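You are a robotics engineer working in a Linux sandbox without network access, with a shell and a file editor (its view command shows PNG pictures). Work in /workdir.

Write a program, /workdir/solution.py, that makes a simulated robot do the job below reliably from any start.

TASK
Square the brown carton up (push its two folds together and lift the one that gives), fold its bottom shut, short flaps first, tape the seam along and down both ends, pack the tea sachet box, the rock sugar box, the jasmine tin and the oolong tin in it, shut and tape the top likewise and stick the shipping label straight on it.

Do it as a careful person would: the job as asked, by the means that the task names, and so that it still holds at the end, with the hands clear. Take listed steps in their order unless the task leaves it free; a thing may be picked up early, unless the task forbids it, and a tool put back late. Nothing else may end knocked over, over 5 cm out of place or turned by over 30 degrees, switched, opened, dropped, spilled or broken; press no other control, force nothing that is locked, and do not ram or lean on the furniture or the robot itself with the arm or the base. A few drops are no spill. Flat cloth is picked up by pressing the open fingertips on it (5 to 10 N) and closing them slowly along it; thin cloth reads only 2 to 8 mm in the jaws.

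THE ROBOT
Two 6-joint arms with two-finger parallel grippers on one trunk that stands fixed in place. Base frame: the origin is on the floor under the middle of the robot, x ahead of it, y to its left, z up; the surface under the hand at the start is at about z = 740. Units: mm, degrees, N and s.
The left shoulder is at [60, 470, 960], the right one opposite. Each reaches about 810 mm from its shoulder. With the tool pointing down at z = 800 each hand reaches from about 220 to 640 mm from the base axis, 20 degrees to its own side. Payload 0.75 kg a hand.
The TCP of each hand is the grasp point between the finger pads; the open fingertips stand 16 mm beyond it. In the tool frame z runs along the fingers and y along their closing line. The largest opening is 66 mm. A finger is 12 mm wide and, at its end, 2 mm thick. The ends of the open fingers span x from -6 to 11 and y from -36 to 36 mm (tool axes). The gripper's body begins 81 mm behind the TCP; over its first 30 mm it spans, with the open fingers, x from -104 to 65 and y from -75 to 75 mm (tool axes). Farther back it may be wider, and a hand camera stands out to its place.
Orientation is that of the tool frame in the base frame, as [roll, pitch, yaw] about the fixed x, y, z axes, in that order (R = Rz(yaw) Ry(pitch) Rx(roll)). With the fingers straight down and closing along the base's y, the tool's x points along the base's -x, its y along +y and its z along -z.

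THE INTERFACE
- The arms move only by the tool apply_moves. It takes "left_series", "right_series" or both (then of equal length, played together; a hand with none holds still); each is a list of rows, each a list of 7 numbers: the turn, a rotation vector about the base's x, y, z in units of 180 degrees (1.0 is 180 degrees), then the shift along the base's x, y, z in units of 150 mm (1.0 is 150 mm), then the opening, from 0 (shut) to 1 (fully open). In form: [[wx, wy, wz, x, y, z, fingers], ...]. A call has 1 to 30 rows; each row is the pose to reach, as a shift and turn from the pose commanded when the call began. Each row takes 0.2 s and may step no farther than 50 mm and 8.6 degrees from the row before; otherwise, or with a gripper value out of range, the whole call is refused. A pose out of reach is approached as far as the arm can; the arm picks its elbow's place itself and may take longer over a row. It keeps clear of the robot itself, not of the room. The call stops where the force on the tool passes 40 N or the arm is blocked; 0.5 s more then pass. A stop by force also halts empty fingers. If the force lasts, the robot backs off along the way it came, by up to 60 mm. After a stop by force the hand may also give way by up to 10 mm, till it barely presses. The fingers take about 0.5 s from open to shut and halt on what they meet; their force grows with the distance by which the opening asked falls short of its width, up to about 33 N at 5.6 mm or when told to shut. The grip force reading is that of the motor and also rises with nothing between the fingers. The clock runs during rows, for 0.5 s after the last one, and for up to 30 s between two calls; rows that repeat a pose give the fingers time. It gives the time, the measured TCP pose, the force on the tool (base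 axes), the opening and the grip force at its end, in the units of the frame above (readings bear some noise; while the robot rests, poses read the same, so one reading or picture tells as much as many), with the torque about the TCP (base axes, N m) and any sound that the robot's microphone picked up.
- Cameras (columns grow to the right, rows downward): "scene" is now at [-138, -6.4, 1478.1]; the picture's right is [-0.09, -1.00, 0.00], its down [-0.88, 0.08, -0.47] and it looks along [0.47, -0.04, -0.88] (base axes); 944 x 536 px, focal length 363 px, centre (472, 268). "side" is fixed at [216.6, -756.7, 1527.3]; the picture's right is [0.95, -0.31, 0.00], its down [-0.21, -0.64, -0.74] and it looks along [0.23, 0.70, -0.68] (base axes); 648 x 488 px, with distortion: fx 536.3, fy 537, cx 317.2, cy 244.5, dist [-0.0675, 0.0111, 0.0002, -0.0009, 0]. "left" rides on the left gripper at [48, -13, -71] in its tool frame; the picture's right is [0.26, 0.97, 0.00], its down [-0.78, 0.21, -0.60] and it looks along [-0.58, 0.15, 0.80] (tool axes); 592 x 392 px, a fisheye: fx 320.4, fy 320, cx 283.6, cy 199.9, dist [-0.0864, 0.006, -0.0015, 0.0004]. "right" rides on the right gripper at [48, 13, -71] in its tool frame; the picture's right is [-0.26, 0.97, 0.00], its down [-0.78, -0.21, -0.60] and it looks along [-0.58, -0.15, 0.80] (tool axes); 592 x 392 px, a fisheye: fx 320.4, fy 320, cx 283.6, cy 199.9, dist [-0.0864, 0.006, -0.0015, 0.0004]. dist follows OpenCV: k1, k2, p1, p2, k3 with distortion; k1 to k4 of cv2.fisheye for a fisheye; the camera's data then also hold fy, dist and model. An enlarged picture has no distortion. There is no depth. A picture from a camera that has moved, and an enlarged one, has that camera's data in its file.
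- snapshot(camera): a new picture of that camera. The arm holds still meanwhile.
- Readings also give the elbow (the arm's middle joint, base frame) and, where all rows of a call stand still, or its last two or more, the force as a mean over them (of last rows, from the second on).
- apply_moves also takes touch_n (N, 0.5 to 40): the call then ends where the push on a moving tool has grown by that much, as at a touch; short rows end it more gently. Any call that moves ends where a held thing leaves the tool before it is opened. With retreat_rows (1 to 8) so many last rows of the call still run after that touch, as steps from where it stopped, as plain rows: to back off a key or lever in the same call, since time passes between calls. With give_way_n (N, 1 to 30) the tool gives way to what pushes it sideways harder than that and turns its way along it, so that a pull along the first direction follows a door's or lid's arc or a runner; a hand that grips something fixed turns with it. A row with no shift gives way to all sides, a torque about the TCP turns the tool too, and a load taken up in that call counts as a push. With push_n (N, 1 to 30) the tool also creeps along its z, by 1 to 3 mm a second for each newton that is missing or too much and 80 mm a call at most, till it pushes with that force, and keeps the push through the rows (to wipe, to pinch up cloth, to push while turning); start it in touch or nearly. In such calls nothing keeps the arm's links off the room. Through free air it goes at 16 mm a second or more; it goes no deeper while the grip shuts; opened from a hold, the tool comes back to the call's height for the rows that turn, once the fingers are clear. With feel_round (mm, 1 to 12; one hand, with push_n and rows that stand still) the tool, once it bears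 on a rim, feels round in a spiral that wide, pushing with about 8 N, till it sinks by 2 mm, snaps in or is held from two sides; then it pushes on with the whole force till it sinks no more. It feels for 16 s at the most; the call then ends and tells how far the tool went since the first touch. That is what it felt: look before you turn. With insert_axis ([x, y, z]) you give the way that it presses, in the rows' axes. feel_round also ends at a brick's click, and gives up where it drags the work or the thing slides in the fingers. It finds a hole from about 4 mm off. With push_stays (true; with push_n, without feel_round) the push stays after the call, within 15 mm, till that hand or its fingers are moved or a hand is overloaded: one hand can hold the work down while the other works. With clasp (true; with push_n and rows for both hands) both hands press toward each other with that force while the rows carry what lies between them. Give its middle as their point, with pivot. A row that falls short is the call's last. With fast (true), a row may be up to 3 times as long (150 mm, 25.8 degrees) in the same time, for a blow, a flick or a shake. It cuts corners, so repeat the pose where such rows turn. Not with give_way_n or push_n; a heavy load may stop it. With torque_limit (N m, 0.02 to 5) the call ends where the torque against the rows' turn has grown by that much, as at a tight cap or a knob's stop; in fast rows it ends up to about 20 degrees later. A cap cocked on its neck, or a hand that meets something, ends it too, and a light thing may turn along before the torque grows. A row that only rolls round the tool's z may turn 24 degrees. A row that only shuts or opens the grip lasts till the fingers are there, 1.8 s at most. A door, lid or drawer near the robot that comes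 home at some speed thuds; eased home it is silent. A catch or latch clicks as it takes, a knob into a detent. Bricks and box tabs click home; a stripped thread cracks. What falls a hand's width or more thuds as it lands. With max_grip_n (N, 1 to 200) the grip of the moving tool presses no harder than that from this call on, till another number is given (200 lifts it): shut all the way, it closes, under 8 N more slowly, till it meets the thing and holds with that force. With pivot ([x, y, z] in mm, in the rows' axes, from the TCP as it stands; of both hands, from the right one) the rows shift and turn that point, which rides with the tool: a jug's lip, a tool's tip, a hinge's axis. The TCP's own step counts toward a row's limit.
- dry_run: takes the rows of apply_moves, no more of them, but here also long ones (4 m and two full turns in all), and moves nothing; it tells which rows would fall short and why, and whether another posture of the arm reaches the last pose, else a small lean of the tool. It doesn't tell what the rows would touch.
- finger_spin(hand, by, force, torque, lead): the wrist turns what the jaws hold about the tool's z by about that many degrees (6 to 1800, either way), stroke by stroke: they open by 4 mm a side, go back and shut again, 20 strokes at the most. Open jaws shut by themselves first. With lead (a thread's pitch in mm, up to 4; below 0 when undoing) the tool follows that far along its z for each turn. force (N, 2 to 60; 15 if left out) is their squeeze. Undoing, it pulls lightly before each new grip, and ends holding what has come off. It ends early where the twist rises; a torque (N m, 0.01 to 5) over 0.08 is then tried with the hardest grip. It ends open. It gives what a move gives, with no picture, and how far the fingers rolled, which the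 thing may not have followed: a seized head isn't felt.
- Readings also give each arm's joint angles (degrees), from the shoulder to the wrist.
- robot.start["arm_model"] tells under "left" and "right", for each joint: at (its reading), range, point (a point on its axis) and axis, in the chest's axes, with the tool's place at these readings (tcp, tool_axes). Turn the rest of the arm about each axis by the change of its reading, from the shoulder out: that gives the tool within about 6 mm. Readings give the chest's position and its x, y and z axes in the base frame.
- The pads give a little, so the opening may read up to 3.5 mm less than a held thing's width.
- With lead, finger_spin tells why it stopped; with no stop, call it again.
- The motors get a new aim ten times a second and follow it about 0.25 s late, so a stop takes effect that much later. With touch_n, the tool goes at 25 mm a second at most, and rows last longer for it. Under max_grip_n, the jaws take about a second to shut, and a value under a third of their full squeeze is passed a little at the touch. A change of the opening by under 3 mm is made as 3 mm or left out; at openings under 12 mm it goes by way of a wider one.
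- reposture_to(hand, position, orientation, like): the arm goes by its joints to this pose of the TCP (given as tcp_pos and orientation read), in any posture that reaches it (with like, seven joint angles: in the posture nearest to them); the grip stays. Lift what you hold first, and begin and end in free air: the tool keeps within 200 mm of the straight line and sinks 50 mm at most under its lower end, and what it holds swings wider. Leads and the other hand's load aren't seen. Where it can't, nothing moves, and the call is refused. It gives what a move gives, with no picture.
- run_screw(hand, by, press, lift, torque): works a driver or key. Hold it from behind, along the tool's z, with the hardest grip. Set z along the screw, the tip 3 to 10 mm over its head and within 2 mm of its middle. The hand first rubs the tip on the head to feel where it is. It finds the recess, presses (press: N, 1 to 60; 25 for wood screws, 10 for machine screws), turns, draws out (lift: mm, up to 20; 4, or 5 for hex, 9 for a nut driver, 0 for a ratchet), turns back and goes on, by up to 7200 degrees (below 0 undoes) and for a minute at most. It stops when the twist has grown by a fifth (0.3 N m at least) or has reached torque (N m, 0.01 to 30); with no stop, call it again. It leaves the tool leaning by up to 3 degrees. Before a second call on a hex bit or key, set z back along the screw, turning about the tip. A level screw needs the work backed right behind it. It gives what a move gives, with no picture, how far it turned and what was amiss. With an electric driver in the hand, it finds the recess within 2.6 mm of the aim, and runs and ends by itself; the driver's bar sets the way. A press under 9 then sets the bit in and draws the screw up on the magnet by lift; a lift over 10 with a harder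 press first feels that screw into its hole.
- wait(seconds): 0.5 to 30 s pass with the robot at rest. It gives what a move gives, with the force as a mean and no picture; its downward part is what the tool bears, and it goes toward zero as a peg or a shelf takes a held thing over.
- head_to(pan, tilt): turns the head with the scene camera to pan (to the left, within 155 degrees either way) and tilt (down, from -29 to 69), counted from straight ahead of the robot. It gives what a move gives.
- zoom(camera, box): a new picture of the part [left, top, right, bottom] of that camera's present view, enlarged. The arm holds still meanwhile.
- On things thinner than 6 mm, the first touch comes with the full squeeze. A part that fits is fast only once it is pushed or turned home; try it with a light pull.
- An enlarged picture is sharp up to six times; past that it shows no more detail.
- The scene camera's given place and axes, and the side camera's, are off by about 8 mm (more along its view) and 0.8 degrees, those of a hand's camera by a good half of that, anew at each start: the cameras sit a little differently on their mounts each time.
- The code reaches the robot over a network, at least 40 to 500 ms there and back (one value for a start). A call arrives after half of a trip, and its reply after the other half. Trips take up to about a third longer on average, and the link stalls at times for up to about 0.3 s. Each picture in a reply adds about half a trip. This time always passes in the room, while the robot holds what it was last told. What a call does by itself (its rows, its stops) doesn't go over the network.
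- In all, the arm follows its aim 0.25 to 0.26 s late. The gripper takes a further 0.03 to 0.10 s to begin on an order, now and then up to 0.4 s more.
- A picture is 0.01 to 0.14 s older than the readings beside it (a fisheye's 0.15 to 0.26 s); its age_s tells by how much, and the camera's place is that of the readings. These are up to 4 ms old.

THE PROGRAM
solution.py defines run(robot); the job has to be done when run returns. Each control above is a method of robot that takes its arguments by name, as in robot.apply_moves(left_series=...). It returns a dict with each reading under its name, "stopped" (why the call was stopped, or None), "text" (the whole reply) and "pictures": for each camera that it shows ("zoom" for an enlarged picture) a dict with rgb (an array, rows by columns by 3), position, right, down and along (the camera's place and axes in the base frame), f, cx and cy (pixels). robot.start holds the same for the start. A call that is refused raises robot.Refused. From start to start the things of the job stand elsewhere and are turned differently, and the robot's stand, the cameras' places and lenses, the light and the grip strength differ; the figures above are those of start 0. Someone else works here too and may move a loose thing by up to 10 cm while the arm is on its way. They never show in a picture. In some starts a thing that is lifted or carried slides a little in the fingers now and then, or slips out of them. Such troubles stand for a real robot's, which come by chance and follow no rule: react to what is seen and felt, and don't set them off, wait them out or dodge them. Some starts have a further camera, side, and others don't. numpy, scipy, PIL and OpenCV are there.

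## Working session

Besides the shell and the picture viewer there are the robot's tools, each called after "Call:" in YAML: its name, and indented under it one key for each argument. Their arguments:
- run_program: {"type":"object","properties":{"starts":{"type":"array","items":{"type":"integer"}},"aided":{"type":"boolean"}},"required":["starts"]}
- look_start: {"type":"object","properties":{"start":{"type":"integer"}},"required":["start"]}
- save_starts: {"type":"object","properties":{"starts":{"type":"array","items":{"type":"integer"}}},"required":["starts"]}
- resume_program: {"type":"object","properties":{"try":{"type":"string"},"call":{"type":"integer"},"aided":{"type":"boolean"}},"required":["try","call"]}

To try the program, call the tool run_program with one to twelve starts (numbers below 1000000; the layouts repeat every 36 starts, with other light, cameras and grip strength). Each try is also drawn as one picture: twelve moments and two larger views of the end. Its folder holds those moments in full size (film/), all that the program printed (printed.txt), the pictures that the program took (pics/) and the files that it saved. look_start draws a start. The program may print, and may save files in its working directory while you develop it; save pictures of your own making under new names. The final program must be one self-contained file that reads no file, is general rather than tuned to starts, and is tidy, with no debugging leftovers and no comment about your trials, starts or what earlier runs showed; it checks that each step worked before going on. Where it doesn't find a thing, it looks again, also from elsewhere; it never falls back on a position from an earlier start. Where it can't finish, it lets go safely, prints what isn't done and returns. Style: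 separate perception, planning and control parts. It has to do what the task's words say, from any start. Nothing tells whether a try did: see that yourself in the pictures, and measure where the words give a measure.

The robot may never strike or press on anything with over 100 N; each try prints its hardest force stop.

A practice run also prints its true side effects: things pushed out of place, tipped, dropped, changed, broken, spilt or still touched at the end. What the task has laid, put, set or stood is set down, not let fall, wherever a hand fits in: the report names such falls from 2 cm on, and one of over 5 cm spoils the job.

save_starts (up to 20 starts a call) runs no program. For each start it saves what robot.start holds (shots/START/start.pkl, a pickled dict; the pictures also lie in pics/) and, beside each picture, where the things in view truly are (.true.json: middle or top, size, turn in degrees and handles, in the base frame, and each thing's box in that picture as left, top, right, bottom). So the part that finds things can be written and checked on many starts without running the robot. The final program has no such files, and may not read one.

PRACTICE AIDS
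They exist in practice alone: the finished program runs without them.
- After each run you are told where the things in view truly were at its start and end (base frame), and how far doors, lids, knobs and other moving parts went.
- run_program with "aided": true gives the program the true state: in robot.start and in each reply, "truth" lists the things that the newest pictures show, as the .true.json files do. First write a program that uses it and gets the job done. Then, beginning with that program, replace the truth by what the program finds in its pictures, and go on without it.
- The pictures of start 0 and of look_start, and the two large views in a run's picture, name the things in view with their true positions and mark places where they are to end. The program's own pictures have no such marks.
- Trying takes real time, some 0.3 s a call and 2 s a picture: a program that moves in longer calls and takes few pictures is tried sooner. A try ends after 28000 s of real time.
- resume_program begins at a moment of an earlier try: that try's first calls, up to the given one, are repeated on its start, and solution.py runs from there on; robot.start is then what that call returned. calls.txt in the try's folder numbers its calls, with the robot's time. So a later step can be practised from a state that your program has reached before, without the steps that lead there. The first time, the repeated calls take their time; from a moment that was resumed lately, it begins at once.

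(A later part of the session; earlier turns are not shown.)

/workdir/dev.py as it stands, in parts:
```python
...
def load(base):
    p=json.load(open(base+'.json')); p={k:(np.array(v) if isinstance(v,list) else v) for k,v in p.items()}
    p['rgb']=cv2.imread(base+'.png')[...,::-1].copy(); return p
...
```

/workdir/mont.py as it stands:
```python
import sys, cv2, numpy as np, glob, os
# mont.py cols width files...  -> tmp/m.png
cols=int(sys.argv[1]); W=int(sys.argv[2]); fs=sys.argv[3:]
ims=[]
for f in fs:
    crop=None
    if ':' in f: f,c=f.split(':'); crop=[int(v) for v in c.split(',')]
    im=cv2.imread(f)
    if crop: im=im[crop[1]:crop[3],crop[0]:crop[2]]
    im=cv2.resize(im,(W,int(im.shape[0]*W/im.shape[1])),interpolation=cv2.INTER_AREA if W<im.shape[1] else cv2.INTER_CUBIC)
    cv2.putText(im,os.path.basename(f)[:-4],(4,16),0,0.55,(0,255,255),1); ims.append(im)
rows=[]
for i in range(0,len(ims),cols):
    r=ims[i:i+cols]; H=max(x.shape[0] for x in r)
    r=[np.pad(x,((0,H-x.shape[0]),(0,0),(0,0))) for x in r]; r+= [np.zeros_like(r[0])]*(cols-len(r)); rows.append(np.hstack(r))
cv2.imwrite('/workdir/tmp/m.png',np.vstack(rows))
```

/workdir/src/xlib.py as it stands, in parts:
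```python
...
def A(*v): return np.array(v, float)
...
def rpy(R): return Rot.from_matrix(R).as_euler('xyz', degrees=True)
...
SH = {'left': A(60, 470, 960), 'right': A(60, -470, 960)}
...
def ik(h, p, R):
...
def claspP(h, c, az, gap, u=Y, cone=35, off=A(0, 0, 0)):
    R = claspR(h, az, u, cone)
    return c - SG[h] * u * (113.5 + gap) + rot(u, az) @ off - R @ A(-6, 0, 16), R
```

View /workdir/tmp/m.png

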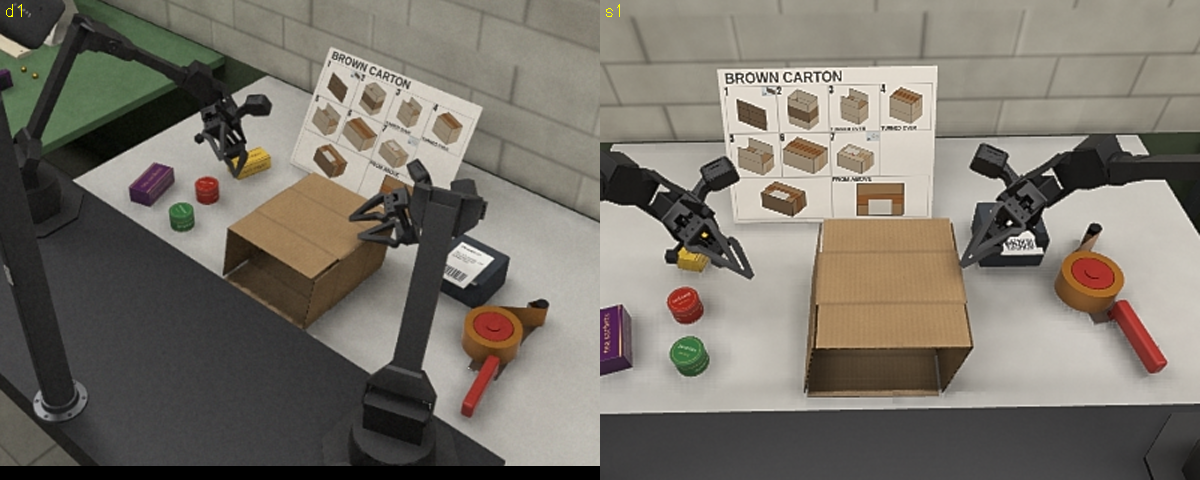

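```bash
cd /workdir; cat src/xlib.py; cat exp/e23.py; cat mk.sh last.sh
```

```text
import numpy as np, cv2, json, time
from scipy.spatial.transform import Rotation as Rot
np.set_printoptions(precision=1, suppress=True, linewidth=200)
def A(*v): return np.array(v, float)
def unit(v):
    v = np.asarray(v, float); return v / np.linalg.norm(v)
def rot(axis, deg): return Rot.from_rotvec(unit(axis) * np.radians(deg)).as_matrix()
X, Y, Z = np.eye(3)
def frame(z, y=None, x=None):
    z = unit(z)
    if y is not None:
        y = unit(np.asarray(y, float) - z * np.dot(y, z)); x = np.cross(y, z)
    else:
        x = unit(np.asarray(x, float) - z * np.dot(x, z)); y = np.cross(z, x)
    return np.column_stack([x, y, z])
def rpy(R): return Rot.from_matrix(R).as_euler('xyz', degrees=True)
def from_rpy(a): return Rot.from_euler('xyz', a, degrees=True).as_matrix()
def rvec(R): return np.degrees(Rot.from_matrix(R).as_rotvec())
def rmat(v): return Rot.from_rotvec(np.radians(v)).as_matrix()
DOWN = frame(-Z, y=Y)
SH = {'left': A(60, 470, 960), 'right': A(60, -470, 960)}
SG = {'left': -1, 'right': 1}
R0 = np.array([[0, 0, 1.], [0, 1, 0], [-1, 0, 0]])
LO = A(-175, -104, 2, -175, -105, -175); HI = A(175, 70, 178, 175, 126, 175)
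def fk(h, q):
    s = SG[h]; Rh = rot(Z, s * q[0])
    e = SH[h] + Rh @ rot(Y, q[1]) @ A(60, 0, 300)
    Rf = Rh @ rot(Y, q[1] + q[2] - 90)
    w = e + Rf[:, 0] * 300
    R = Rf @ rot(X, s * q[3]) @ rot(Y, q[4]) @ rot(X, s * q[5]) @ R0
    return w + R[:, 2] * 199.7, R, e, w
def ik(h, p, R):
    s = SG[h]; w = p - R[:, 2] * 199.7 - SH[h]
    hd = np.degrees(np.arctan2(w[1], w[0])); r = np.hypot(w[0], w[1]); d = np.hypot(r, w[2])
    L1 = np.hypot(60, 300)
    if d > L1 + 300 - 0.5 or d < 60: return []
    a = np.degrees(np.arctan2(r, w[2]) - np.arccos((L1 ** 2 + d * d - 300 ** 2) / (2 * L1 * d)))
    q2 = a - np.degrees(np.arctan2(60, 300))
    e = A(np.sin(np.radians(a)), np.cos(np.radians(a))) * L1
    pit = np.degrees(np.arctan2(e[1] - w[2], r - e[0]))
    M = (rot(Z, hd) @ rot(Y, pit)).T @ R @ R0.T
    b = np.degrees(np.arccos(np.clip(M[0, 0], -1, 1)))
    a1 = np.degrees(np.arctan2(M[1, 0], -M[2, 0])); a2 = np.degrees(np.arctan2(M[0, 1], M[0, 2]))
    wr = lambda x: (x + 180) % 360 - 180
    out = [A(s * hd, q2, pit + 90 - q2, s * a1, b, s * a2), A(s * hd, q2, pit + 90 - q2, s * wr(a1 + 180), -b, s * wr(a2 + 180))]
    return [q for q in out if (q >= LO).all() and (q <= HI).all()]
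def project(pic, P):
    P = np.atleast_2d(P) - pic['position']
    x, y, z = P @ pic['right'], P @ pic['down'], P @ pic['along']
    u, v = x / z, y / z
    if pic.get('model') == 'fisheye':
        r = np.hypot(x, y); t = np.arctan2(r, z); k = pic['dist']
        td = t * (1 + k[0] * t ** 2 + k[1] * t ** 4 + k[2] * t ** 6 + k[3] * t ** 8); u, v = x / r * td, y / r * td
    elif pic.get('model') == 'radial':
        k = pic['dist']; r2 = u * u + v * v; g = 1 + k[0] * r2 + k[1] * r2 * r2; u, v = u * g, v * g
    return np.column_stack([pic['cx'] + pic['f'] * u, pic['cy'] + pic.get('fy', pic['f']) * v])
def iv(v): return '(' + ','.join('%.0f' % x for x in v) + ')'
class XB:
    def __init__(s, robot, src=None):
        s.r = robot; s.last = robot.start; s.pics = {}
        s.cmd = {h: s.pose(h) for h in SH}; s.g = {h: s.last[h + '_gripper_width'] / 66 for h in SH}
        for h in SH: s.g[h] = 1.0 if s.g[h] > 0.97 else s.g[h]
        s.n = 0; s.hist = {}
        if 'truth' in robot.start: s.truth = {t['name']: t for t in robot.start['truth']}
        if src:
            import pickle, glob
            s.hist = pickle.load(open(glob.glob('/workdir/runs/%03d_*/state.pkl' % src[0])[0], 'rb')); s.n = src[1]
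            s.hist = {k: v for k, v in s.hist.items() if k <= s.n}
            s.cmd, s.g, s.pics = s.hist[max(k for k in s.hist if k <= s.n)]; s.cmd = dict(s.cmd); s.g = dict(s.g); s.pics = dict(s.pics)
    def keep(s):
        import pickle
        s.hist[s.n] = (dict(s.cmd), dict(s.g), {}); pickle.dump(s.hist, open('state.pkl', 'wb'))
    def pose(s, h): return A(*s.last[h + '_tcp_pos']), from_rpy(s.last[h + '_orientation'])
    def q(s, h): return np.delete(s.last[h + '_joint angles'], 2)
    def F(s, h): return A(*s.last[h + '_contact_force'])
    def take(s, r):
        s.n += 1
        if 'left_tcp_pos' in r: s.last = r
        if 'truth' in r: s.truth = {t['name']: t for t in r['truth']}
        return r
    def rep(s, tag='', hands=('left', 'right')):
        o = f"[{s.n}] {tag}"
        for h in hands:
            p, R = s.pose(h); c, Rc = s.cmd[h]
            o += f" | {h[0]} p{iv(p)} lag{iv(c - p)} r{np.linalg.norm(rvec(Rc @ R.T)):.0f} F{iv(s.F(h))} w{s.last[h + '_gripper_width']:.0f}"
        if s.last['stopped']: o += ' STOP ' + str(s.last['stopped'])[:75]
        print(o)
    def path(s, paths, step=25, ang=6, **kw):
        """paths: hand -> list of (p, R, g); all the same length"""
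        cur = {h: (*s.cmd[h], s.g[h]) for h in paths}; rows = {h: [] for h in paths}
        for i in range(len(next(iter(paths.values())))):
            n = 1
            tg = {}
            for h in paths:
                p, R, g = (list(paths[h][i]) + [None] * 2)[:3]
                tg[h] = (cur[h][0] if p is None else A(*p), cur[h][1] if R is None else R, cur[h][2] if g is None else g)
                n = max(n, int(np.ceil(np.linalg.norm(tg[h][0] - cur[h][0]) / step - 1e-6)), int(np.ceil(np.linalg.norm(rvec(tg[h][1] @ cur[h][1].T)) / ang - 1e-6)))
            for h in paths:
                v = rvec(tg[h][1] @ cur[h][1].T)
                for k in range(1, n + 1):
                    f = k / n
                    rows[h].append((cur[h][0] + f * (tg[h][0] - cur[h][0]), rmat(v * f) @ cur[h][1], cur[h][2] + f * (tg[h][2] - cur[h][2])))
                cur[h] = tg[h]
        N = len(next(iter(rows.values())))
        i = 0
        while i < N:
            j = min(N, i + (30 if ang <= 5.9 else 20))
            args = {h + '_series': [[*map(float, rvec(R @ s.cmd[h][1].T) / 180), *map(float, (p - s.cmd[h][0]) / 150), float(np.clip(g, 0, 1))] for p, R, g in rows[h][i:j]] for h in paths}
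            r = s.take(s.r.apply_moves(**args, **kw))
            for h in paths:
                s.cmd[h] = rows[h][j - 1][:2]; s.g[h] = rows[h][j - 1][2]
            if r['stopped']:
                for h in paths: s.cmd[h] = s.pose(h)
            s.keep()
            for l in r['text'].split('\n'):
                if 'out of reach' in l: print('   !!', l[:200])
            if r['stopped']: return r
            i = j
        return r
    def go(s, h, p=None, R=None, g=None, **kw): return s.path({h: [(p, R, g)]}, **kw)
    def by(s, h, d, **kw): return s.go(h, s.cmd[h][0] + A(*d), **kw)
    def fix(s, h, p, R):
        pm, Rm = s.pose(h)
        return s.go(h, s.cmd[h][0] + p - pm, R @ Rm.T @ s.cmd[h][1])
    def repo(s, h, p, R, like=None):
        kw = {} if like is None else {'like': [float(v) for v in np.insert(like, 2, 0)]}
        r = s.take(s.r.reposture_to(hand=h, position=[float(v) for v in p], orientation=[float(v) for v in rpy(R)], **kw))
        s.cmd[h] = (A(*p), R); s.keep(); return r
    def head(s, pan, tilt): return s.take(s.r.head_to(pan=pan, tilt=tilt))
    def snap(s, cam, name=None):
        r = s.take(s.r.snapshot(camera=cam)); p = r['pictures'][cam]; s.pics[cam] = p
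        if name: s.save(name, p)
        return p
    def save(s, name, p):
        cv2.imwrite(name + '.png', p['rgb'][..., ::-1])
        json.dump({k: (v.tolist() if hasattr(v, 'tolist') else v) for k, v in p.items() if k != 'rgb'}, open(name + '.json', 'w'))
    def zoom(s, cam, box, name=None):
        p = s.take(s.r.zoom(camera=cam, box=[int(b) for b in box]))['pictures']['zoom']
        if name: s.save(name, p)
        return p
    def look(s, cam, P, half, name=None):
        if cam not in s.pics: s.snap(cam)
        pic = s.pics[cam]; c = project(pic, A(*P))[0]; r = pic['f'] * half / np.dot(A(*P) - pic['position'], pic['along'])
        H, W = pic['rgb'].shape[:2]
        return s.zoom(cam, [max(0, c[0] - r), max(0, c[1] - r), min(W, c[0] + r), min(H, c[1] + r)], name)
    def ang(s):
        return ' '.join(sorted(''.join(w[0] for w in n.split()[2:]).upper() + ':%.0f' % t['now'] for n, t in s.truth.items() if 'now' in t)) + ' ' + str([(t['centre'], t['yaw'], t['tilt']) for n, t in s.truth.items() if n == 'brown carton'])
import sys, atexit
def quiet():
    sys.stdout = open('log.txt', 'w', buffering=1)
def settle(b, tg, n=2, tol=1.2, **kw):
    """tg: hand -> (p, R): correct the command by the measured error"""
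    for k in range(n):
        er = {h: tg[h][0] - b.pose(h)[0] for h in tg}
        if max(np.linalg.norm(e) for e in er.values()) < tol: break
        b.path({h: [(b.cmd[h][0] + er[h], tg[h][1] @ b.pose(h)[1].T @ b.cmd[h][1], None)] for h in tg}, **kw)
def W(b): return 180 - b.truth['brown carton back wall']['now']
def cen(b, n): return A(*b.truth[('brown carton ' + n).strip()]['centre'])
def claspR(h, az, u=Y, cone=35):
    s = -SG[h]; f = np.cross(u, Z)
    up = Z * np.cos(np.radians(az)) + f * np.sin(np.radians(az))
    back = s * u * np.cos(np.radians(cone)) + up * np.sin(np.radians(cone))
    return frame(-back, x=-up)
def claspP(h, c, az, gap, u=Y, cone=35, off=A(0, 0, 0)):
    R = claspR(h, az, u, cone)
    return c - SG[h] * u * (113.5 + gap) + rot(u, az) @ off - R @ A(-6, 0, 16), R
def run(robot):
    quiet()
    b = XB(robot, (27, 40))
    b.snap('scene')
    def S(t): b.rep(t); print('   ', b.ang())
    c = (cen(b, 'left wall') + cen(b, 'right wall')) / 2; u = unit((cen(b, 'left wall') - cen(b, 'right wall')) * A(1, 1, 0)); print(c, u)
    def both(c, az, gap, u=u, g=1): return {h: [(*claspP(h, c, az, gap, u), g)] for h in SH}
    b.path(both(c + Z * 120, -30, 70)); b.path(both(c, -30, 30)); S('pre')
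    er = {h: claspP(h, c, -30, 30, u)[0] - b.pose(h)[0] for h in SH}; print(er)
    def both(c, az, gap, u=u, k=1): return {h: [(claspP(h, c, az, gap, u)[0] + er[h] * k, claspP(h, c, az, gap, u)[1], 1)] for h in SH}
    b.path(both(c, -30, 0), step=8); S('touch')
    b.path(both(c, -30, -12), step=8); S('clasp')
    c1 = A(365, 0, 910)
    b.path(both(c + Z * 92, -30, -12, k=0.5), step=15); S('lift')
    for az in (0, 30, 60): b.path(both(c1, az, -12, Y, k=0.5)); S(az)
    b.path(both(A(365, 0, 872), 60, -12, Y), step=10); S('down')
    b.snap('side', 'd1'); b.snap('scene', 's1')
#!/bin/bash
# usage: mk.sh exp/file.py  -> solution.py from exploration lib + experiment
cat src/xlib.py "$@" > solution.py && python3 -m py_compile solution.py
#!/bin/bash
ls -d /workdir/runs/* | sort | tail -1
```

```bash
cd /workdir; ls runs | tail -12; ls runs/029*; cat runs/029*/log.txt | head -60; cat exp/e19.py exp/e20.py exp/e22.py
```

```text
018_start5
019_start5
020_start5
021_start5
022_start5
023_start5
024_start5
025_start5
026_start5
027_start5
028_start5
029_start5
calls.txt
d1.json
d1.png
film
film.png
log.txt
pics
printed.txt
s1.json
s1.png
solution.py
state.pkl
[367.  -37.5 817.5] [0. 1. 0.]
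   !! left hand out of reach, approached as far as the arm can: row 3 (row 3: joint 6 at its end (1 is at the shoulder); short by 12.0 mm and 1.0 degrees)
   !! right hand out of reach, approached as far as the arm can: row 3 (row 3: joint 6 at its end (1 is at the shoulder); short by 8.0 mm and 0.0 degrees)
[43] pre | l p(362,153,887) lag(4,-31,-66) r2 F(-2,0,2) w66 | r p(367,-221,905) lag(-3,24,-84) r2 F(1,1,1) w66
    BBF:0 BTF:0 BW:100 FBF:0 LBF:0 LTF:0 LW:80 RBF:-0 RTF:-0 RW:80 [([367.0, -24.0, 742.0], -91.0, 0)]
{'left': array([  3.8, -30.6, -66.2]), 'right': array([ -3.5,  23.7, -84.2])}
   !! left hand out of reach, approached as far as the arm can: row 2 (row 2: joint 6 at its end (1 is at the shoulder); short by 8.0 mm and 0.0 degrees)
   !! right hand out of reach, approached as far as the arm can: row 2 (row 2: joint 6 at its end (1 is at the shoulder); short by 10.0 mm and 1.0 degrees)
[44] touch | l p(362,148,882) lag(8,-86,-127) r3 F(-3,3,1) w66 | r p(364,-218,898) lag(-4,74,-161) r2 F(-2,-1,1) w66
    BBF:0 BTF:0 BW:100 FBF:0 LBF:0 LTF:0 LW:80 RBF:-0 RTF:-0 RW:80 [([367.0, -24.0, 742.0], -91.0, 0)]
[45] clasp | l p(361,136,882) lag(9,-86,-128) r3 F(-2,2,1) w66 | r p(363,-208,898) lag(-2,76,-161) r2 F(-3,-2,1) w66
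    BBF:0 BTF:0 BW:100 FBF:0 LBF:0 LTF:0 LW:80 RBF:-0 RTF:-0 RW:80 [([367.0, -24.0, 742.0], -91.0, 0)]
[46] lift | l p(362,149,992) lag(6,-84,-112) r5 F(-0,-1,-3) w66 | r p(367,-217,1019) lag(-5,73,-148) r3 F(0,1,-2) w66
    BBF:0 BTF:0 BW:100 FBF:0 LBF:0 LTF:0 LW:80 RBF:-0 RTF:-0 RW:80 [([367.0, -24.0, 742.0], -91.0, 0)]
[47] 0 | l p(359,186,1008) lag(8,-83,-127) r3 F(-4,2,-0) w66 | r p(368,-181,1031) lag(-5,75,-159) r1 F(-3,-2,-1) w66
    BBF:0 BTF:0 BW:100 FBF:0 LBF:0 LTF:0 LW:80 RBF:-0 RTF:-0 RW:80 [([367.0, -24.0, 742.0], -91.0, 0)]
[48] 30 | l p(362,187,1007) lag(7,-85,-127) r3 F(-4,1,-0) w66 | r p(369,-179,1029) lag(-4,73,-158) r2 F(-4,-1,-1) w66
    BBF:0 BTF:0 BW:100 FBF:0 LBF:0 LTF:0 LW:80 RBF:-0 RTF:-0 RW:80 [([367.0, -24.0, 742.0], -91.0, 0)]
[49] 60 | l p(364,186,1007) lag(7,-83,-128) r2 F(-3,1,0) w66 | r p(371,-179,1029) lag(-4,73,-159) r1 F(-5,-1,-0) w66
    BBF:0 BTF:0 BW:100 FBF:0 LBF:0 LTF:0 LW:80 RBF:-0 RTF:-0 RW:80 [([367.0, -24.0, 742.0], -91.0, 0)]
[50] down | l p(367,172,939) lag(5,-85,-131) r2 F(-0,0,2) w66 | r p(373,-168,953) lag(-8,73,-163) r1 F(0,0,1) w66
    BBF:0 BTF:0 BW:100 FTF:0 LBF:0 LTF:0 LW:80 RBF:-0 RTF:-0 RW:80 [([367.0, -24.0, 742.0], -91.0, 0)]
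def folds(b):
    c = A(*b.truth['brown carton back wall']['pivot']); d = A(*b.truth['brown carton left wall']['pivot']); u = unit((d - c) * A(1, 1, 0))
    return c + u * 370, c, u
def run(robot):
    quiet()
    import pickle
    b = XB(robot); D = []
    def rec():
        for h in SH: D.append(dict(h=h, cmd=b.cmd[h], prev=b.q(h), q=b.q(h), pose=b.pose(h), F=b.F(h), M=A(*b.last[h + '_moment'])))
        pickle.dump(D, open('D.pkl', 'wb'))
    b.head(0, 52); b.snap('scene')
    zt = {}; tl = tr = 18
    for i, (hr, F) in enumerate(((7, 29), (6, 29), (8, 29), (5, 29), (7, 29), (6, 29))):
        a, c, u = folds(b); w = np.cross(u, Z); a[2] = c[2] = 740
        R = {'left': rot(w, -tl) @ frame(-Z, x=u), 'right': rot(w, tr) @ frame(-Z, x=-u)}
        tip = A(-6, 0, 16)
        P = {'left': a + u * 10 + Z * 3.7 - R['left'] @ tip, 'right': c - u * 10 + Z * 3.7 - R['right'] @ tip}
        b.path({h: [(P[h] + Z * 30, R[h], 0.1)] for h in SH})
        settle(b, {h: (P[h] + Z * 18, R[h]) for h in SH}, n=1)
        if not zt:
            for h in SH:
                c0 = b.cmd[h]; p0 = b.pose(h)[0]
                b.by(h, (0, 0, -25), touch_n=6); zt[h] = b.pose(h)[0][2]; b.cmd[h] = (c0[0] + Z * (b.pose(h)[0] - p0)[2], c0[1])
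                b.by(h, (0, 0, 35))
        P['left'][2] = zt['left'] + 0.3; P['right'][2] = zt['right'] + hr
        settle(b, {h: (P[h] + Z * 6, R[h]) for h in SH}, n=1)
        P['left'] -= u * 7; P['right'] += u * 7
        settle(b, {h: (P[h], R[h]) for h in SH}, n=2); rec()
        L, C = b.cmd['left'][0].copy(), b.cmd['right'][0].copy()
        tr_ = []
        for k in range(8):
            f = (b.F('left') - b.F('right')) @ u / 2
            tr_.append((round(float(f)), round(float(b.pose('right')[0][2] - zt['right']), 1), iv(b.F('left')), iv(b.F('right'))))
            if f > F - 3: break
            d = np.clip((F - f) * 0.8, 2, 6)
            L -= u * d; C += u * d
            if f > 6: L += (b.F('left') * A(0.5, 0, 0.25) - Z * 0.5); C += b.F('right') * A(0.5, 0, 0.25)
            b.path({'left': [(L, None, None)], 'right': [(C, None, None)]}, step=4); rec()
        print(hr, F, tr_[1:], 'left dz %.1f' % (b.pose('left')[0][2] - zt['left']))
        b.go('right', C + Z * 40 + u * 3, step=6); rec(); b.rep('lift'); print('   W', W(b), b.ang()[-40:])
        b.go('right', C + Z * 6, step=8)
        b.path({'left': [(L + u * 36, None, None)], 'right': [(C - u * 42, None, None)]}, step=8)
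        a2, c2, u2 = folds(b)
        if np.linalg.norm((a2 - a)[:2]) > 24 or abs(c2[2] - 749) > 6: print('   moved', (c2 - c), W(b)); break
def run(robot):
    quiet()
    b = XB(robot, (24, 18))
    b.snap('scene')
    tip = A(-6, 0, 16); heel = A(6, 0, 16)
    pl, Rl = b.pose('left'); pr, Rr = b.pose('right')
    tl, tr = pl + Rl @ tip, pr + Rr @ tip
    u = unit((tl - tr) * A(1, 1, 0)); w = np.cross(u, Z)
    print(tl, tr)
    th0 = 10.2
    B = tr + 150 * (u * np.cos(np.radians(th0)) - Z * np.sin(np.radians(th0)))
    H0 = pl + Rl @ heel
    def tg(th, shift, tiltl, tiltr, ov, dz):
        t = np.radians(th)
        RL = rot(w, -tiltl) @ frame(-Z, x=u); RR = rot(w, tiltr) @ frame(-Z, x=-u)
        C = B + 150 * (-u * np.cos(t) + Z * np.sin(t))
        return {'left': [(H0 - u * (shift + ov + 12 * (np.cos(np.radians(18)) - np.cos(np.radians(tiltl)))) + Z * 3 - RL @ heel, RL, None)], 'right': [(C + u * (ov - shift) + Z * dz - RR @ tip, RR, None)]}
    for th, shift, tiltl, ov, dz in ((20, 0, 18, 20, 7), (32, 10, 18, 13, 3), (45, 30, 22, 10, 1), (58, 50, 34, 9, -2), (70, 55, 42, 7, -5), (80, 55, 42, 6, -8)):
        b.path(tg(th, shift, tiltl, 18, ov, dz), step=8); b.rep(th); print('   W', W(b), b.ang()[-36:])
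    b.snap('side', 'd1')
    b.by('left', u * 45 + Z * 10, step=10); b.by('left', Z * 170 + u * 40); b.rep('left off'); print('   W', W(b), b.ang()[-36:])
    for th, dz in ((92, -14), (104, -16), (116, -17), (127, -17)):
        b.path({'right': tg(th, 55, 42, 10, 5, dz)['right']}, step=8); b.rep(th, ['right']); print('   W', W(b), b.ang()[-36:])
    b.snap('side', 'd2')
    for th, dz in ((116, 5), (104, 12), (92, 25)):
        b.path({'right': tg(th, 55, 42, 10, -3, dz)['right']}, step=8); b.rep(th, ['right']); print('   W', W(b), b.ang()[-36:])
    b.by('right', Z * 50); b.snap('scene', 's1'); print('   W', W(b), b.ang())
def run(robot):
    quiet()
    b = XB(robot, (25, 25))
    b.snap('scene')
    tip = A(-6, 0, 16)
    u = unit(A(0.01, 1, 0)); w = np.cross(u, Z)
    def S(t): b.rep(t); print('   W', W(b), b.ang()[-36:])
    th0 = W(b); C0 = b.cmd['right'][0].copy()
    def d(th): return 150 * (-u * (np.cos(np.radians(th)) - np.cos(np.radians(th0))) + Z * (np.sin(np.radians(th)) - np.sin(np.radians(th0))))
    b.go('right', C0 + d(92) - Z * 2, step=8); S(92)
    b.by('right', -Z * 9); S('press')
    b.by('left', u * 25, step=5); S('left off')
    b.by('left', u * 25, step=5); S('left off')
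    b.by('left', Z * 120 + u * 60); S('left up')
    if W(b) < 70: return
    for th in (104, 116, 127):
        b.go('right', C0 + d(th) - Z * 11, step=8); S(th)
    b.snap('side', 'd2')
    for th, dz in ((116, 10), (104, 18), (92, 35)):
        b.go('right', C0 + d(th) + Z * dz - u * 8, step=8); S(th)
    b.by('right', Z * 50); b.snap('scene', 's1'); print('   W', W(b), b.ang())
```

```bash
cd /workdir; cat > tmp/t1.py <<'E'
exec(open('src/xlib.py').read())
src=open('exp/e23.py').read().split('def run')[0]
exec(src)
c=A(367,-37.5,817.5)
for h in SH:
    for az in (-70,-30,0,30,60):
        for dz in (0,90):
            p,R=claspP(h,c+Z*dz,az,30,Y)
            print(h,az,dz,p,rpy(R),R[:,2],ik(h,p,R))
E
python3 tmp/t1.py; tail -12 runs/029*/calls.txt | cut -c1-200; python3 mont.py 2 1400 runs/029*/d1.png runs/029*/s1.png
```

```text
left -70 0 [363.  122.5 819. ] [101.8  16.3  36.7] [ 0.5 -0.8 -0.2] [array([ 43.3,  38.8, 134.8, 166.2,  72.4, 108.2]), array([ 43.3,  38.8, 134.8, -13.8, -72.4, -71.8])]
left -70 90 [363.  122.5 909. ] [101.8  16.3  36.7] [ 0.5 -0.8 -0.2] [array([ 43.3,  18.7, 138.7, 164.2,  56.8, 112.7]), array([ 43.3,  18.7, 138.7, -15.8, -56.8, -67.3])]
left -30 0 [364.9 122.5 821.2] [134.8  45.2  54.5] [ 0.3 -0.8 -0.5] [array([ 36.6,  27.8, 129.6, 134.1,  42.7, 163.4]), array([ 36.6,  27.8, 129.6, -45.9, -42.7, -16.6])]
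left -30 90 [364.9 122.5 911.2] [134.8  45.2  54.5] [ 0.3 -0.8 -0.5] [array([  36.6,   11.4,  129.2,  116.3,   32.9, -174.2]), array([ 36.6,  11.4, 129.2, -63.7, -32.9,   5.8])]
left 0 0 [367.  122.5 821.8] [180.  55.  90.] [-0.  -0.8 -0.6] [array([  30.9,   29.5,  118.7,   94.6,   44.8, -140.2]), array([ 30.9,  29.5, 118.7, -85.4, -44.8,  39.8])]
left 0 90 [367.  122.5 911.8] [180.  55.  90.] [-0.  -0.8 -0.6] [array([  30.9,   15.9,  117.5,   79.7,   45.6, -119.1]), array([  30.9,   15.9,  117.5, -100.3,  -45.6,   60.9])]
left 30 0 [369.1 122.5 821.2] [-134.8   45.2  125.5] [-0.3 -0.8 -0.5] [array([  26.6,   37.6,  105.7,   76.4,   62.3, -102.8]), array([  26.6,   37.6,  105.7, -103.6,  -62.3,   77.2])]
left 30 90 [369.1 122.5 911.2] [-134.8   45.2  125.5] [-0.3 -0.8 -0.5] [array([ 26.6,  25.3, 105.4,  70.5,  65.9, -89.3]), array([  26.6,   25.3,  105.4, -109.5,  -65.9,   90.7])]
left 60 0 [370.7 122.5 819.6] [-108.3   24.2  141. ] [-0.5 -0.8 -0.3] [array([ 24.2,  48.6,  93.4,  74.2,  81.2, -77.2]), array([  24.2,   48.6,   93.4, -105.8,  -81.2,  102.8])]
left 60 90 [370.7 122.5 909.6] [-108.3   24.2  141. ] [-0.5 -0.8 -0.3] [array([ 24.2,  36.2,  95.6,  72.9,  84.1, -67.2]), array([  24.2,   36.2,   95.6, -107.1,  -84.1,  112.8])]
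right -70 0 [ 363.  -197.5  819. ] [-101.8   16.3  -36.7] [ 0.5  0.8 -0.2] [array([ 29.1,  38.4, 143.5, 152.6,  80.3, 105.7]), array([ 29.1,  38.4, 143.5, -27.4, -80.3, -74.3])]
right -70 90 [ 363.  -197.5  909. ] [-101.8   16.3  -36.7] [ 0.5  0.8 -0.2] [array([ 29.1,  14.8, 147.9, 149.6,  63.6, 115.4]), array([ 29.1,  14.8, 147.9, -30.4, -63.6, -64.6])]
right -30 0 [ 364.9 -197.5  821.2] [-134.8   45.2  -54.5] [ 0.3  0.8 -0.5] [array([ 23.7,  24.9, 137.7, 123.3,  49.4, 161.5]), array([ 23.7,  24.9, 137.7, -56.7, -49.4, -18.5])]
right -30 90 [ 364.9 -197.5  911.2] [-134.8   45.2  -54.5] [ 0.3  0.8 -0.5] [array([  23.7,    6.2,  137.3,  105.9,   41.3, -174. ]), array([ 23.7,   6.2, 137.3, -74.1, -41.3,   6. ])]
right 0 0 [ 367.  -197.5  821.8] [180.  55. -90.] [-0.   0.8 -0.6] [array([  19.5,   26.3,  126.1,   88.3,   50.6, -145.6]), array([ 19.5,  26.3, 126.1, -91.7, -50.6,  34.4])]
right 0 90 [ 367.  -197.5  911.8] [180.  55. -90.] [-0.   0.8 -0.6] [array([  19.5,   11.3,  124.8,   75.4,   52.9, -125. ]), array([  19.5,   11.3,  124.8, -104.6,  -52.9,   55. ])]
right 30 0 [ 369.1 -197.5  821.2] [ 134.8   45.2 -125.5] [-0.3  0.8 -0.5] [array([  16.5,   34.6,  112.6,   70.7,   66.7, -108.8]), array([  16.5,   34.6,  112.6, -109.3,  -66.7,   71.2])]
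right 30 90 [ 369.1 -197.5  911.2] [ 134.8   45.2 -125.5] [-0.3  0.8 -0.5] [array([ 16.5,  21.4, 112.3,  65.9,  71.8, -95.3]), array([  16.5,   21.4,  112.3, -114.1,  -71.8,   84.7])]
right 60 0 [ 370.7 -197.5  819.6] [ 108.3   24.2 -141. ] [-0.5  0.8 -0.3] [array([ 14.9,  45.8, 100.3,  67.3,  85. , -82.9]), array([  14.9,   45.8,  100.3, -112.7,  -85. ,   97.1])]
right 60 90 [ 370.7 -197.5  909.6] [ 108.3   24.2 -141. ] [-0.5  0.8 -0.3] [array([ 14.9,  32.8, 102.5,  66.8,  89.2, -72.8]), array([  14.9,   32.8,  102.5, -113.2,  -89.2,  107.2])]
41 59.2 s snapshot
42 61.9 s apply_moves
43 63.3 s apply_moves
44 64.6 s apply_moves
45 65.9 s apply_moves
46 68.5 s apply_moves
47 70.6 s apply_moves
48 72.5 s apply_moves
49 74.7 s apply_moves
50 77.3 s apply_moves
51 77.6 s snapshot
52 78.1 s snapshot
```

View /workdir/tmp/m.png

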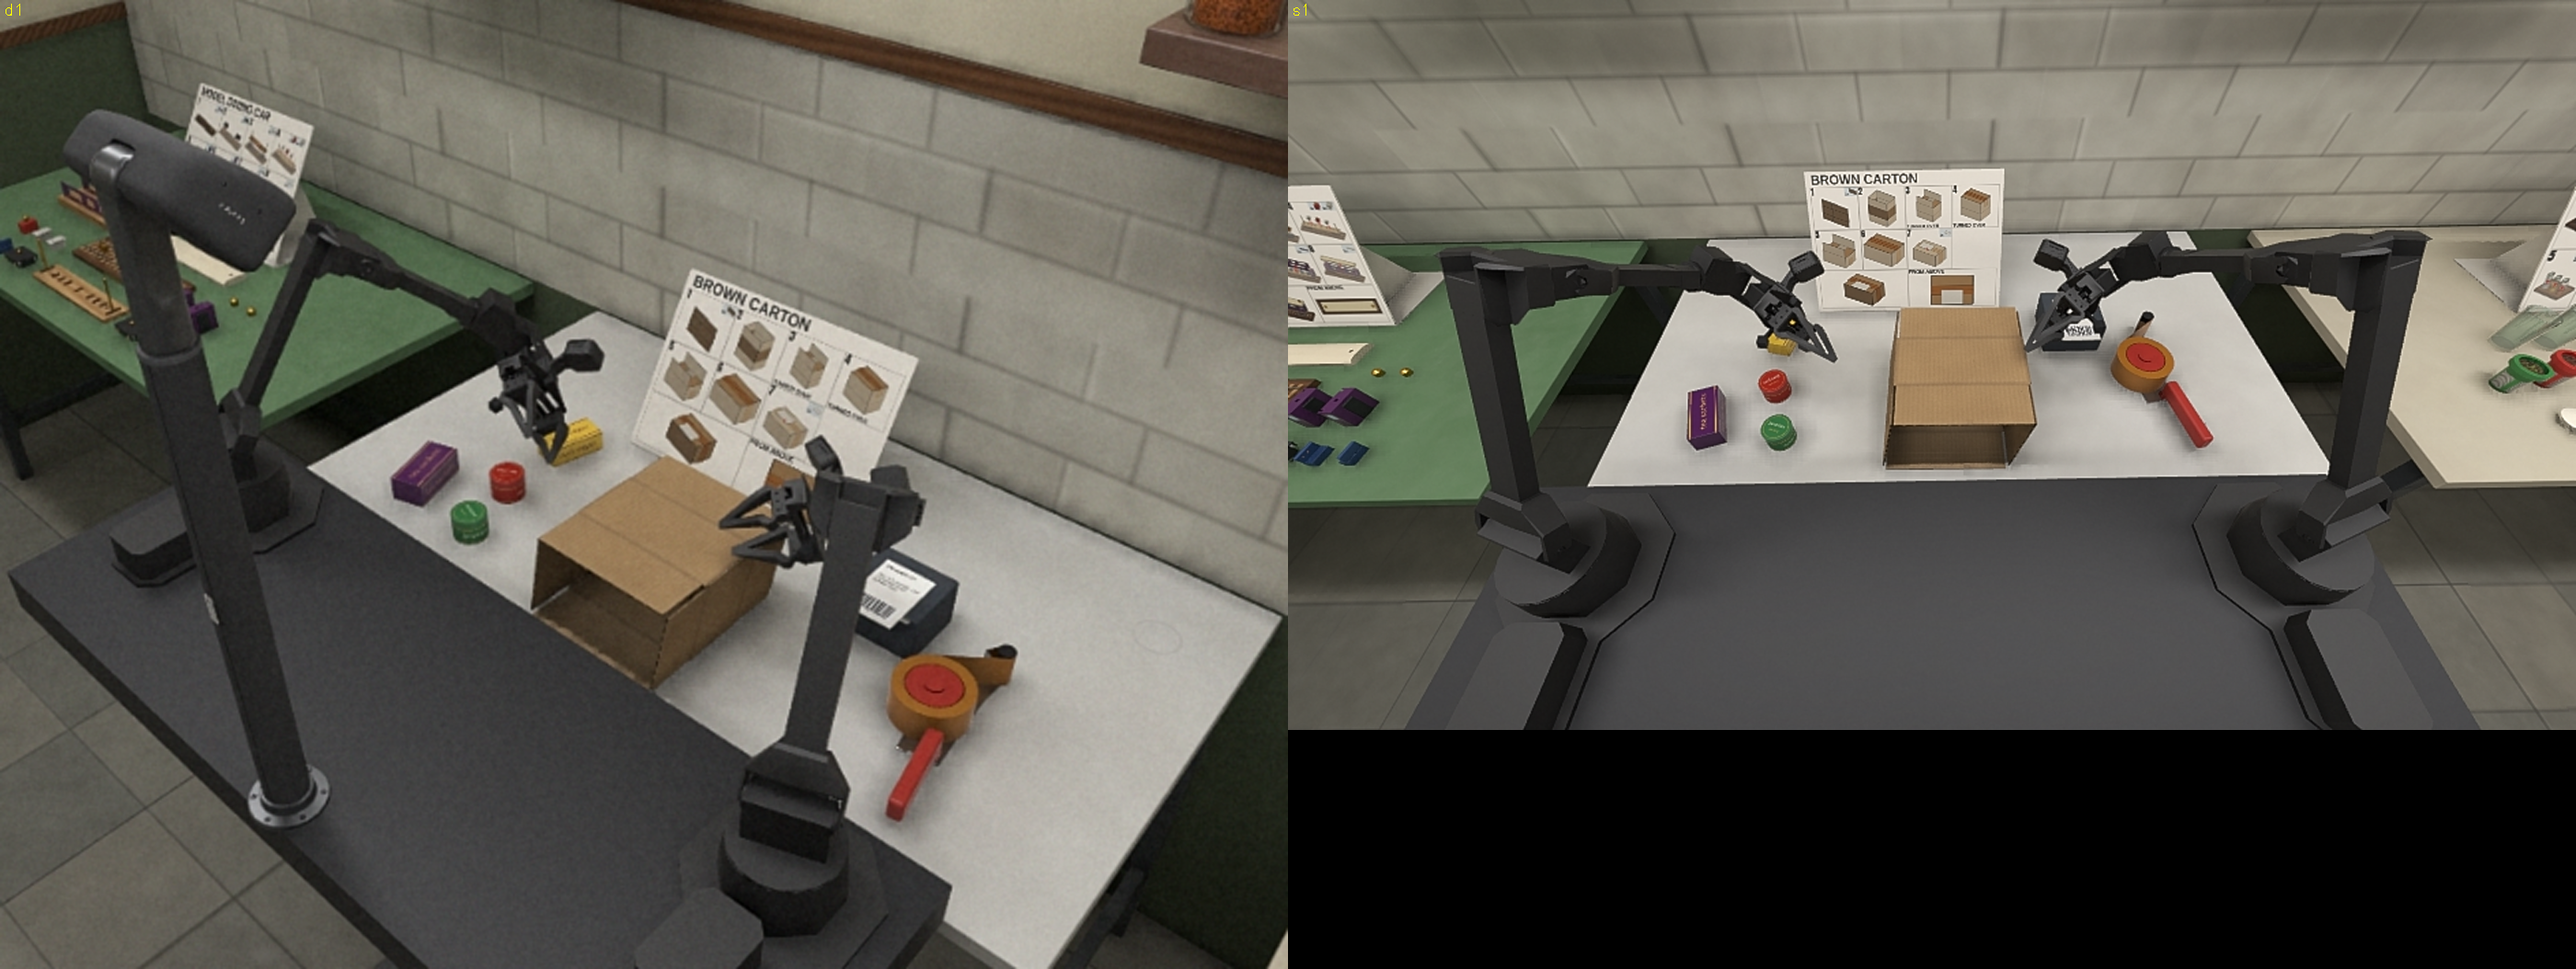

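```bash
cd /workdir; python3 - <<'E'
import json
for t in json.load(open('shots/5/pics/000_scene.true.json')):
    print(t)
E
ls runs/00[3-8]*/*.png | head -50
```

```text
time_s
things
runs/003_start0/card.png
runs/003_start0/card_side.png
runs/003_start0/carton.png
runs/003_start0/carton_side.png
runs/003_start0/film.png
runs/003_start0/label_side.png
runs/003_start0/tools.png
runs/004_start0/film.png
runs/004_start0/grip_scene.png
runs/004_start0/grip_side.png
runs/004_start0/r0.png
runs/004_start0/r0z.png
runs/004_start0/r1.png
runs/004_start0/r1z.png
runs/004_start0/r2.png
runs/004_start0/r2z.png
runs/004_start0/r3.png
runs/004_start0/r3z.png
runs/004_start0/r4.png
runs/004_start0/r4z.png
runs/004_start0/s0.png
runs/005_start5/film.png
runs/005_start5/s0.png
runs/005_start5/s1.png
runs/005_start5/zl.png
runs/005_start5/zl1.png
runs/005_start5/zr.png
runs/005_start5/zr1.png
runs/005_start5/zs.png
runs/006_start5/d1.png
runs/006_start5/film.png
runs/006_start5/s0.png
runs/006_start5/s1.png
runs/006_start5/zl.png
runs/006_start5/zl1.png
runs/006_start5/zr.png
runs/006_start5/zr1.png
runs/007_start5/film.png
runs/007_start5/s0.png
runs/007_start5/zl25.png
runs/007_start5/zr25.png
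runs/008_start5/film.png
runs/008_start5/zlA.png
runs/008_start5/zlB.png
runs/008_start5/zlC.png
runs/008_start5/zrA.png
runs/008_start5/zrB.png
runs/008_start5/zrC.png
```

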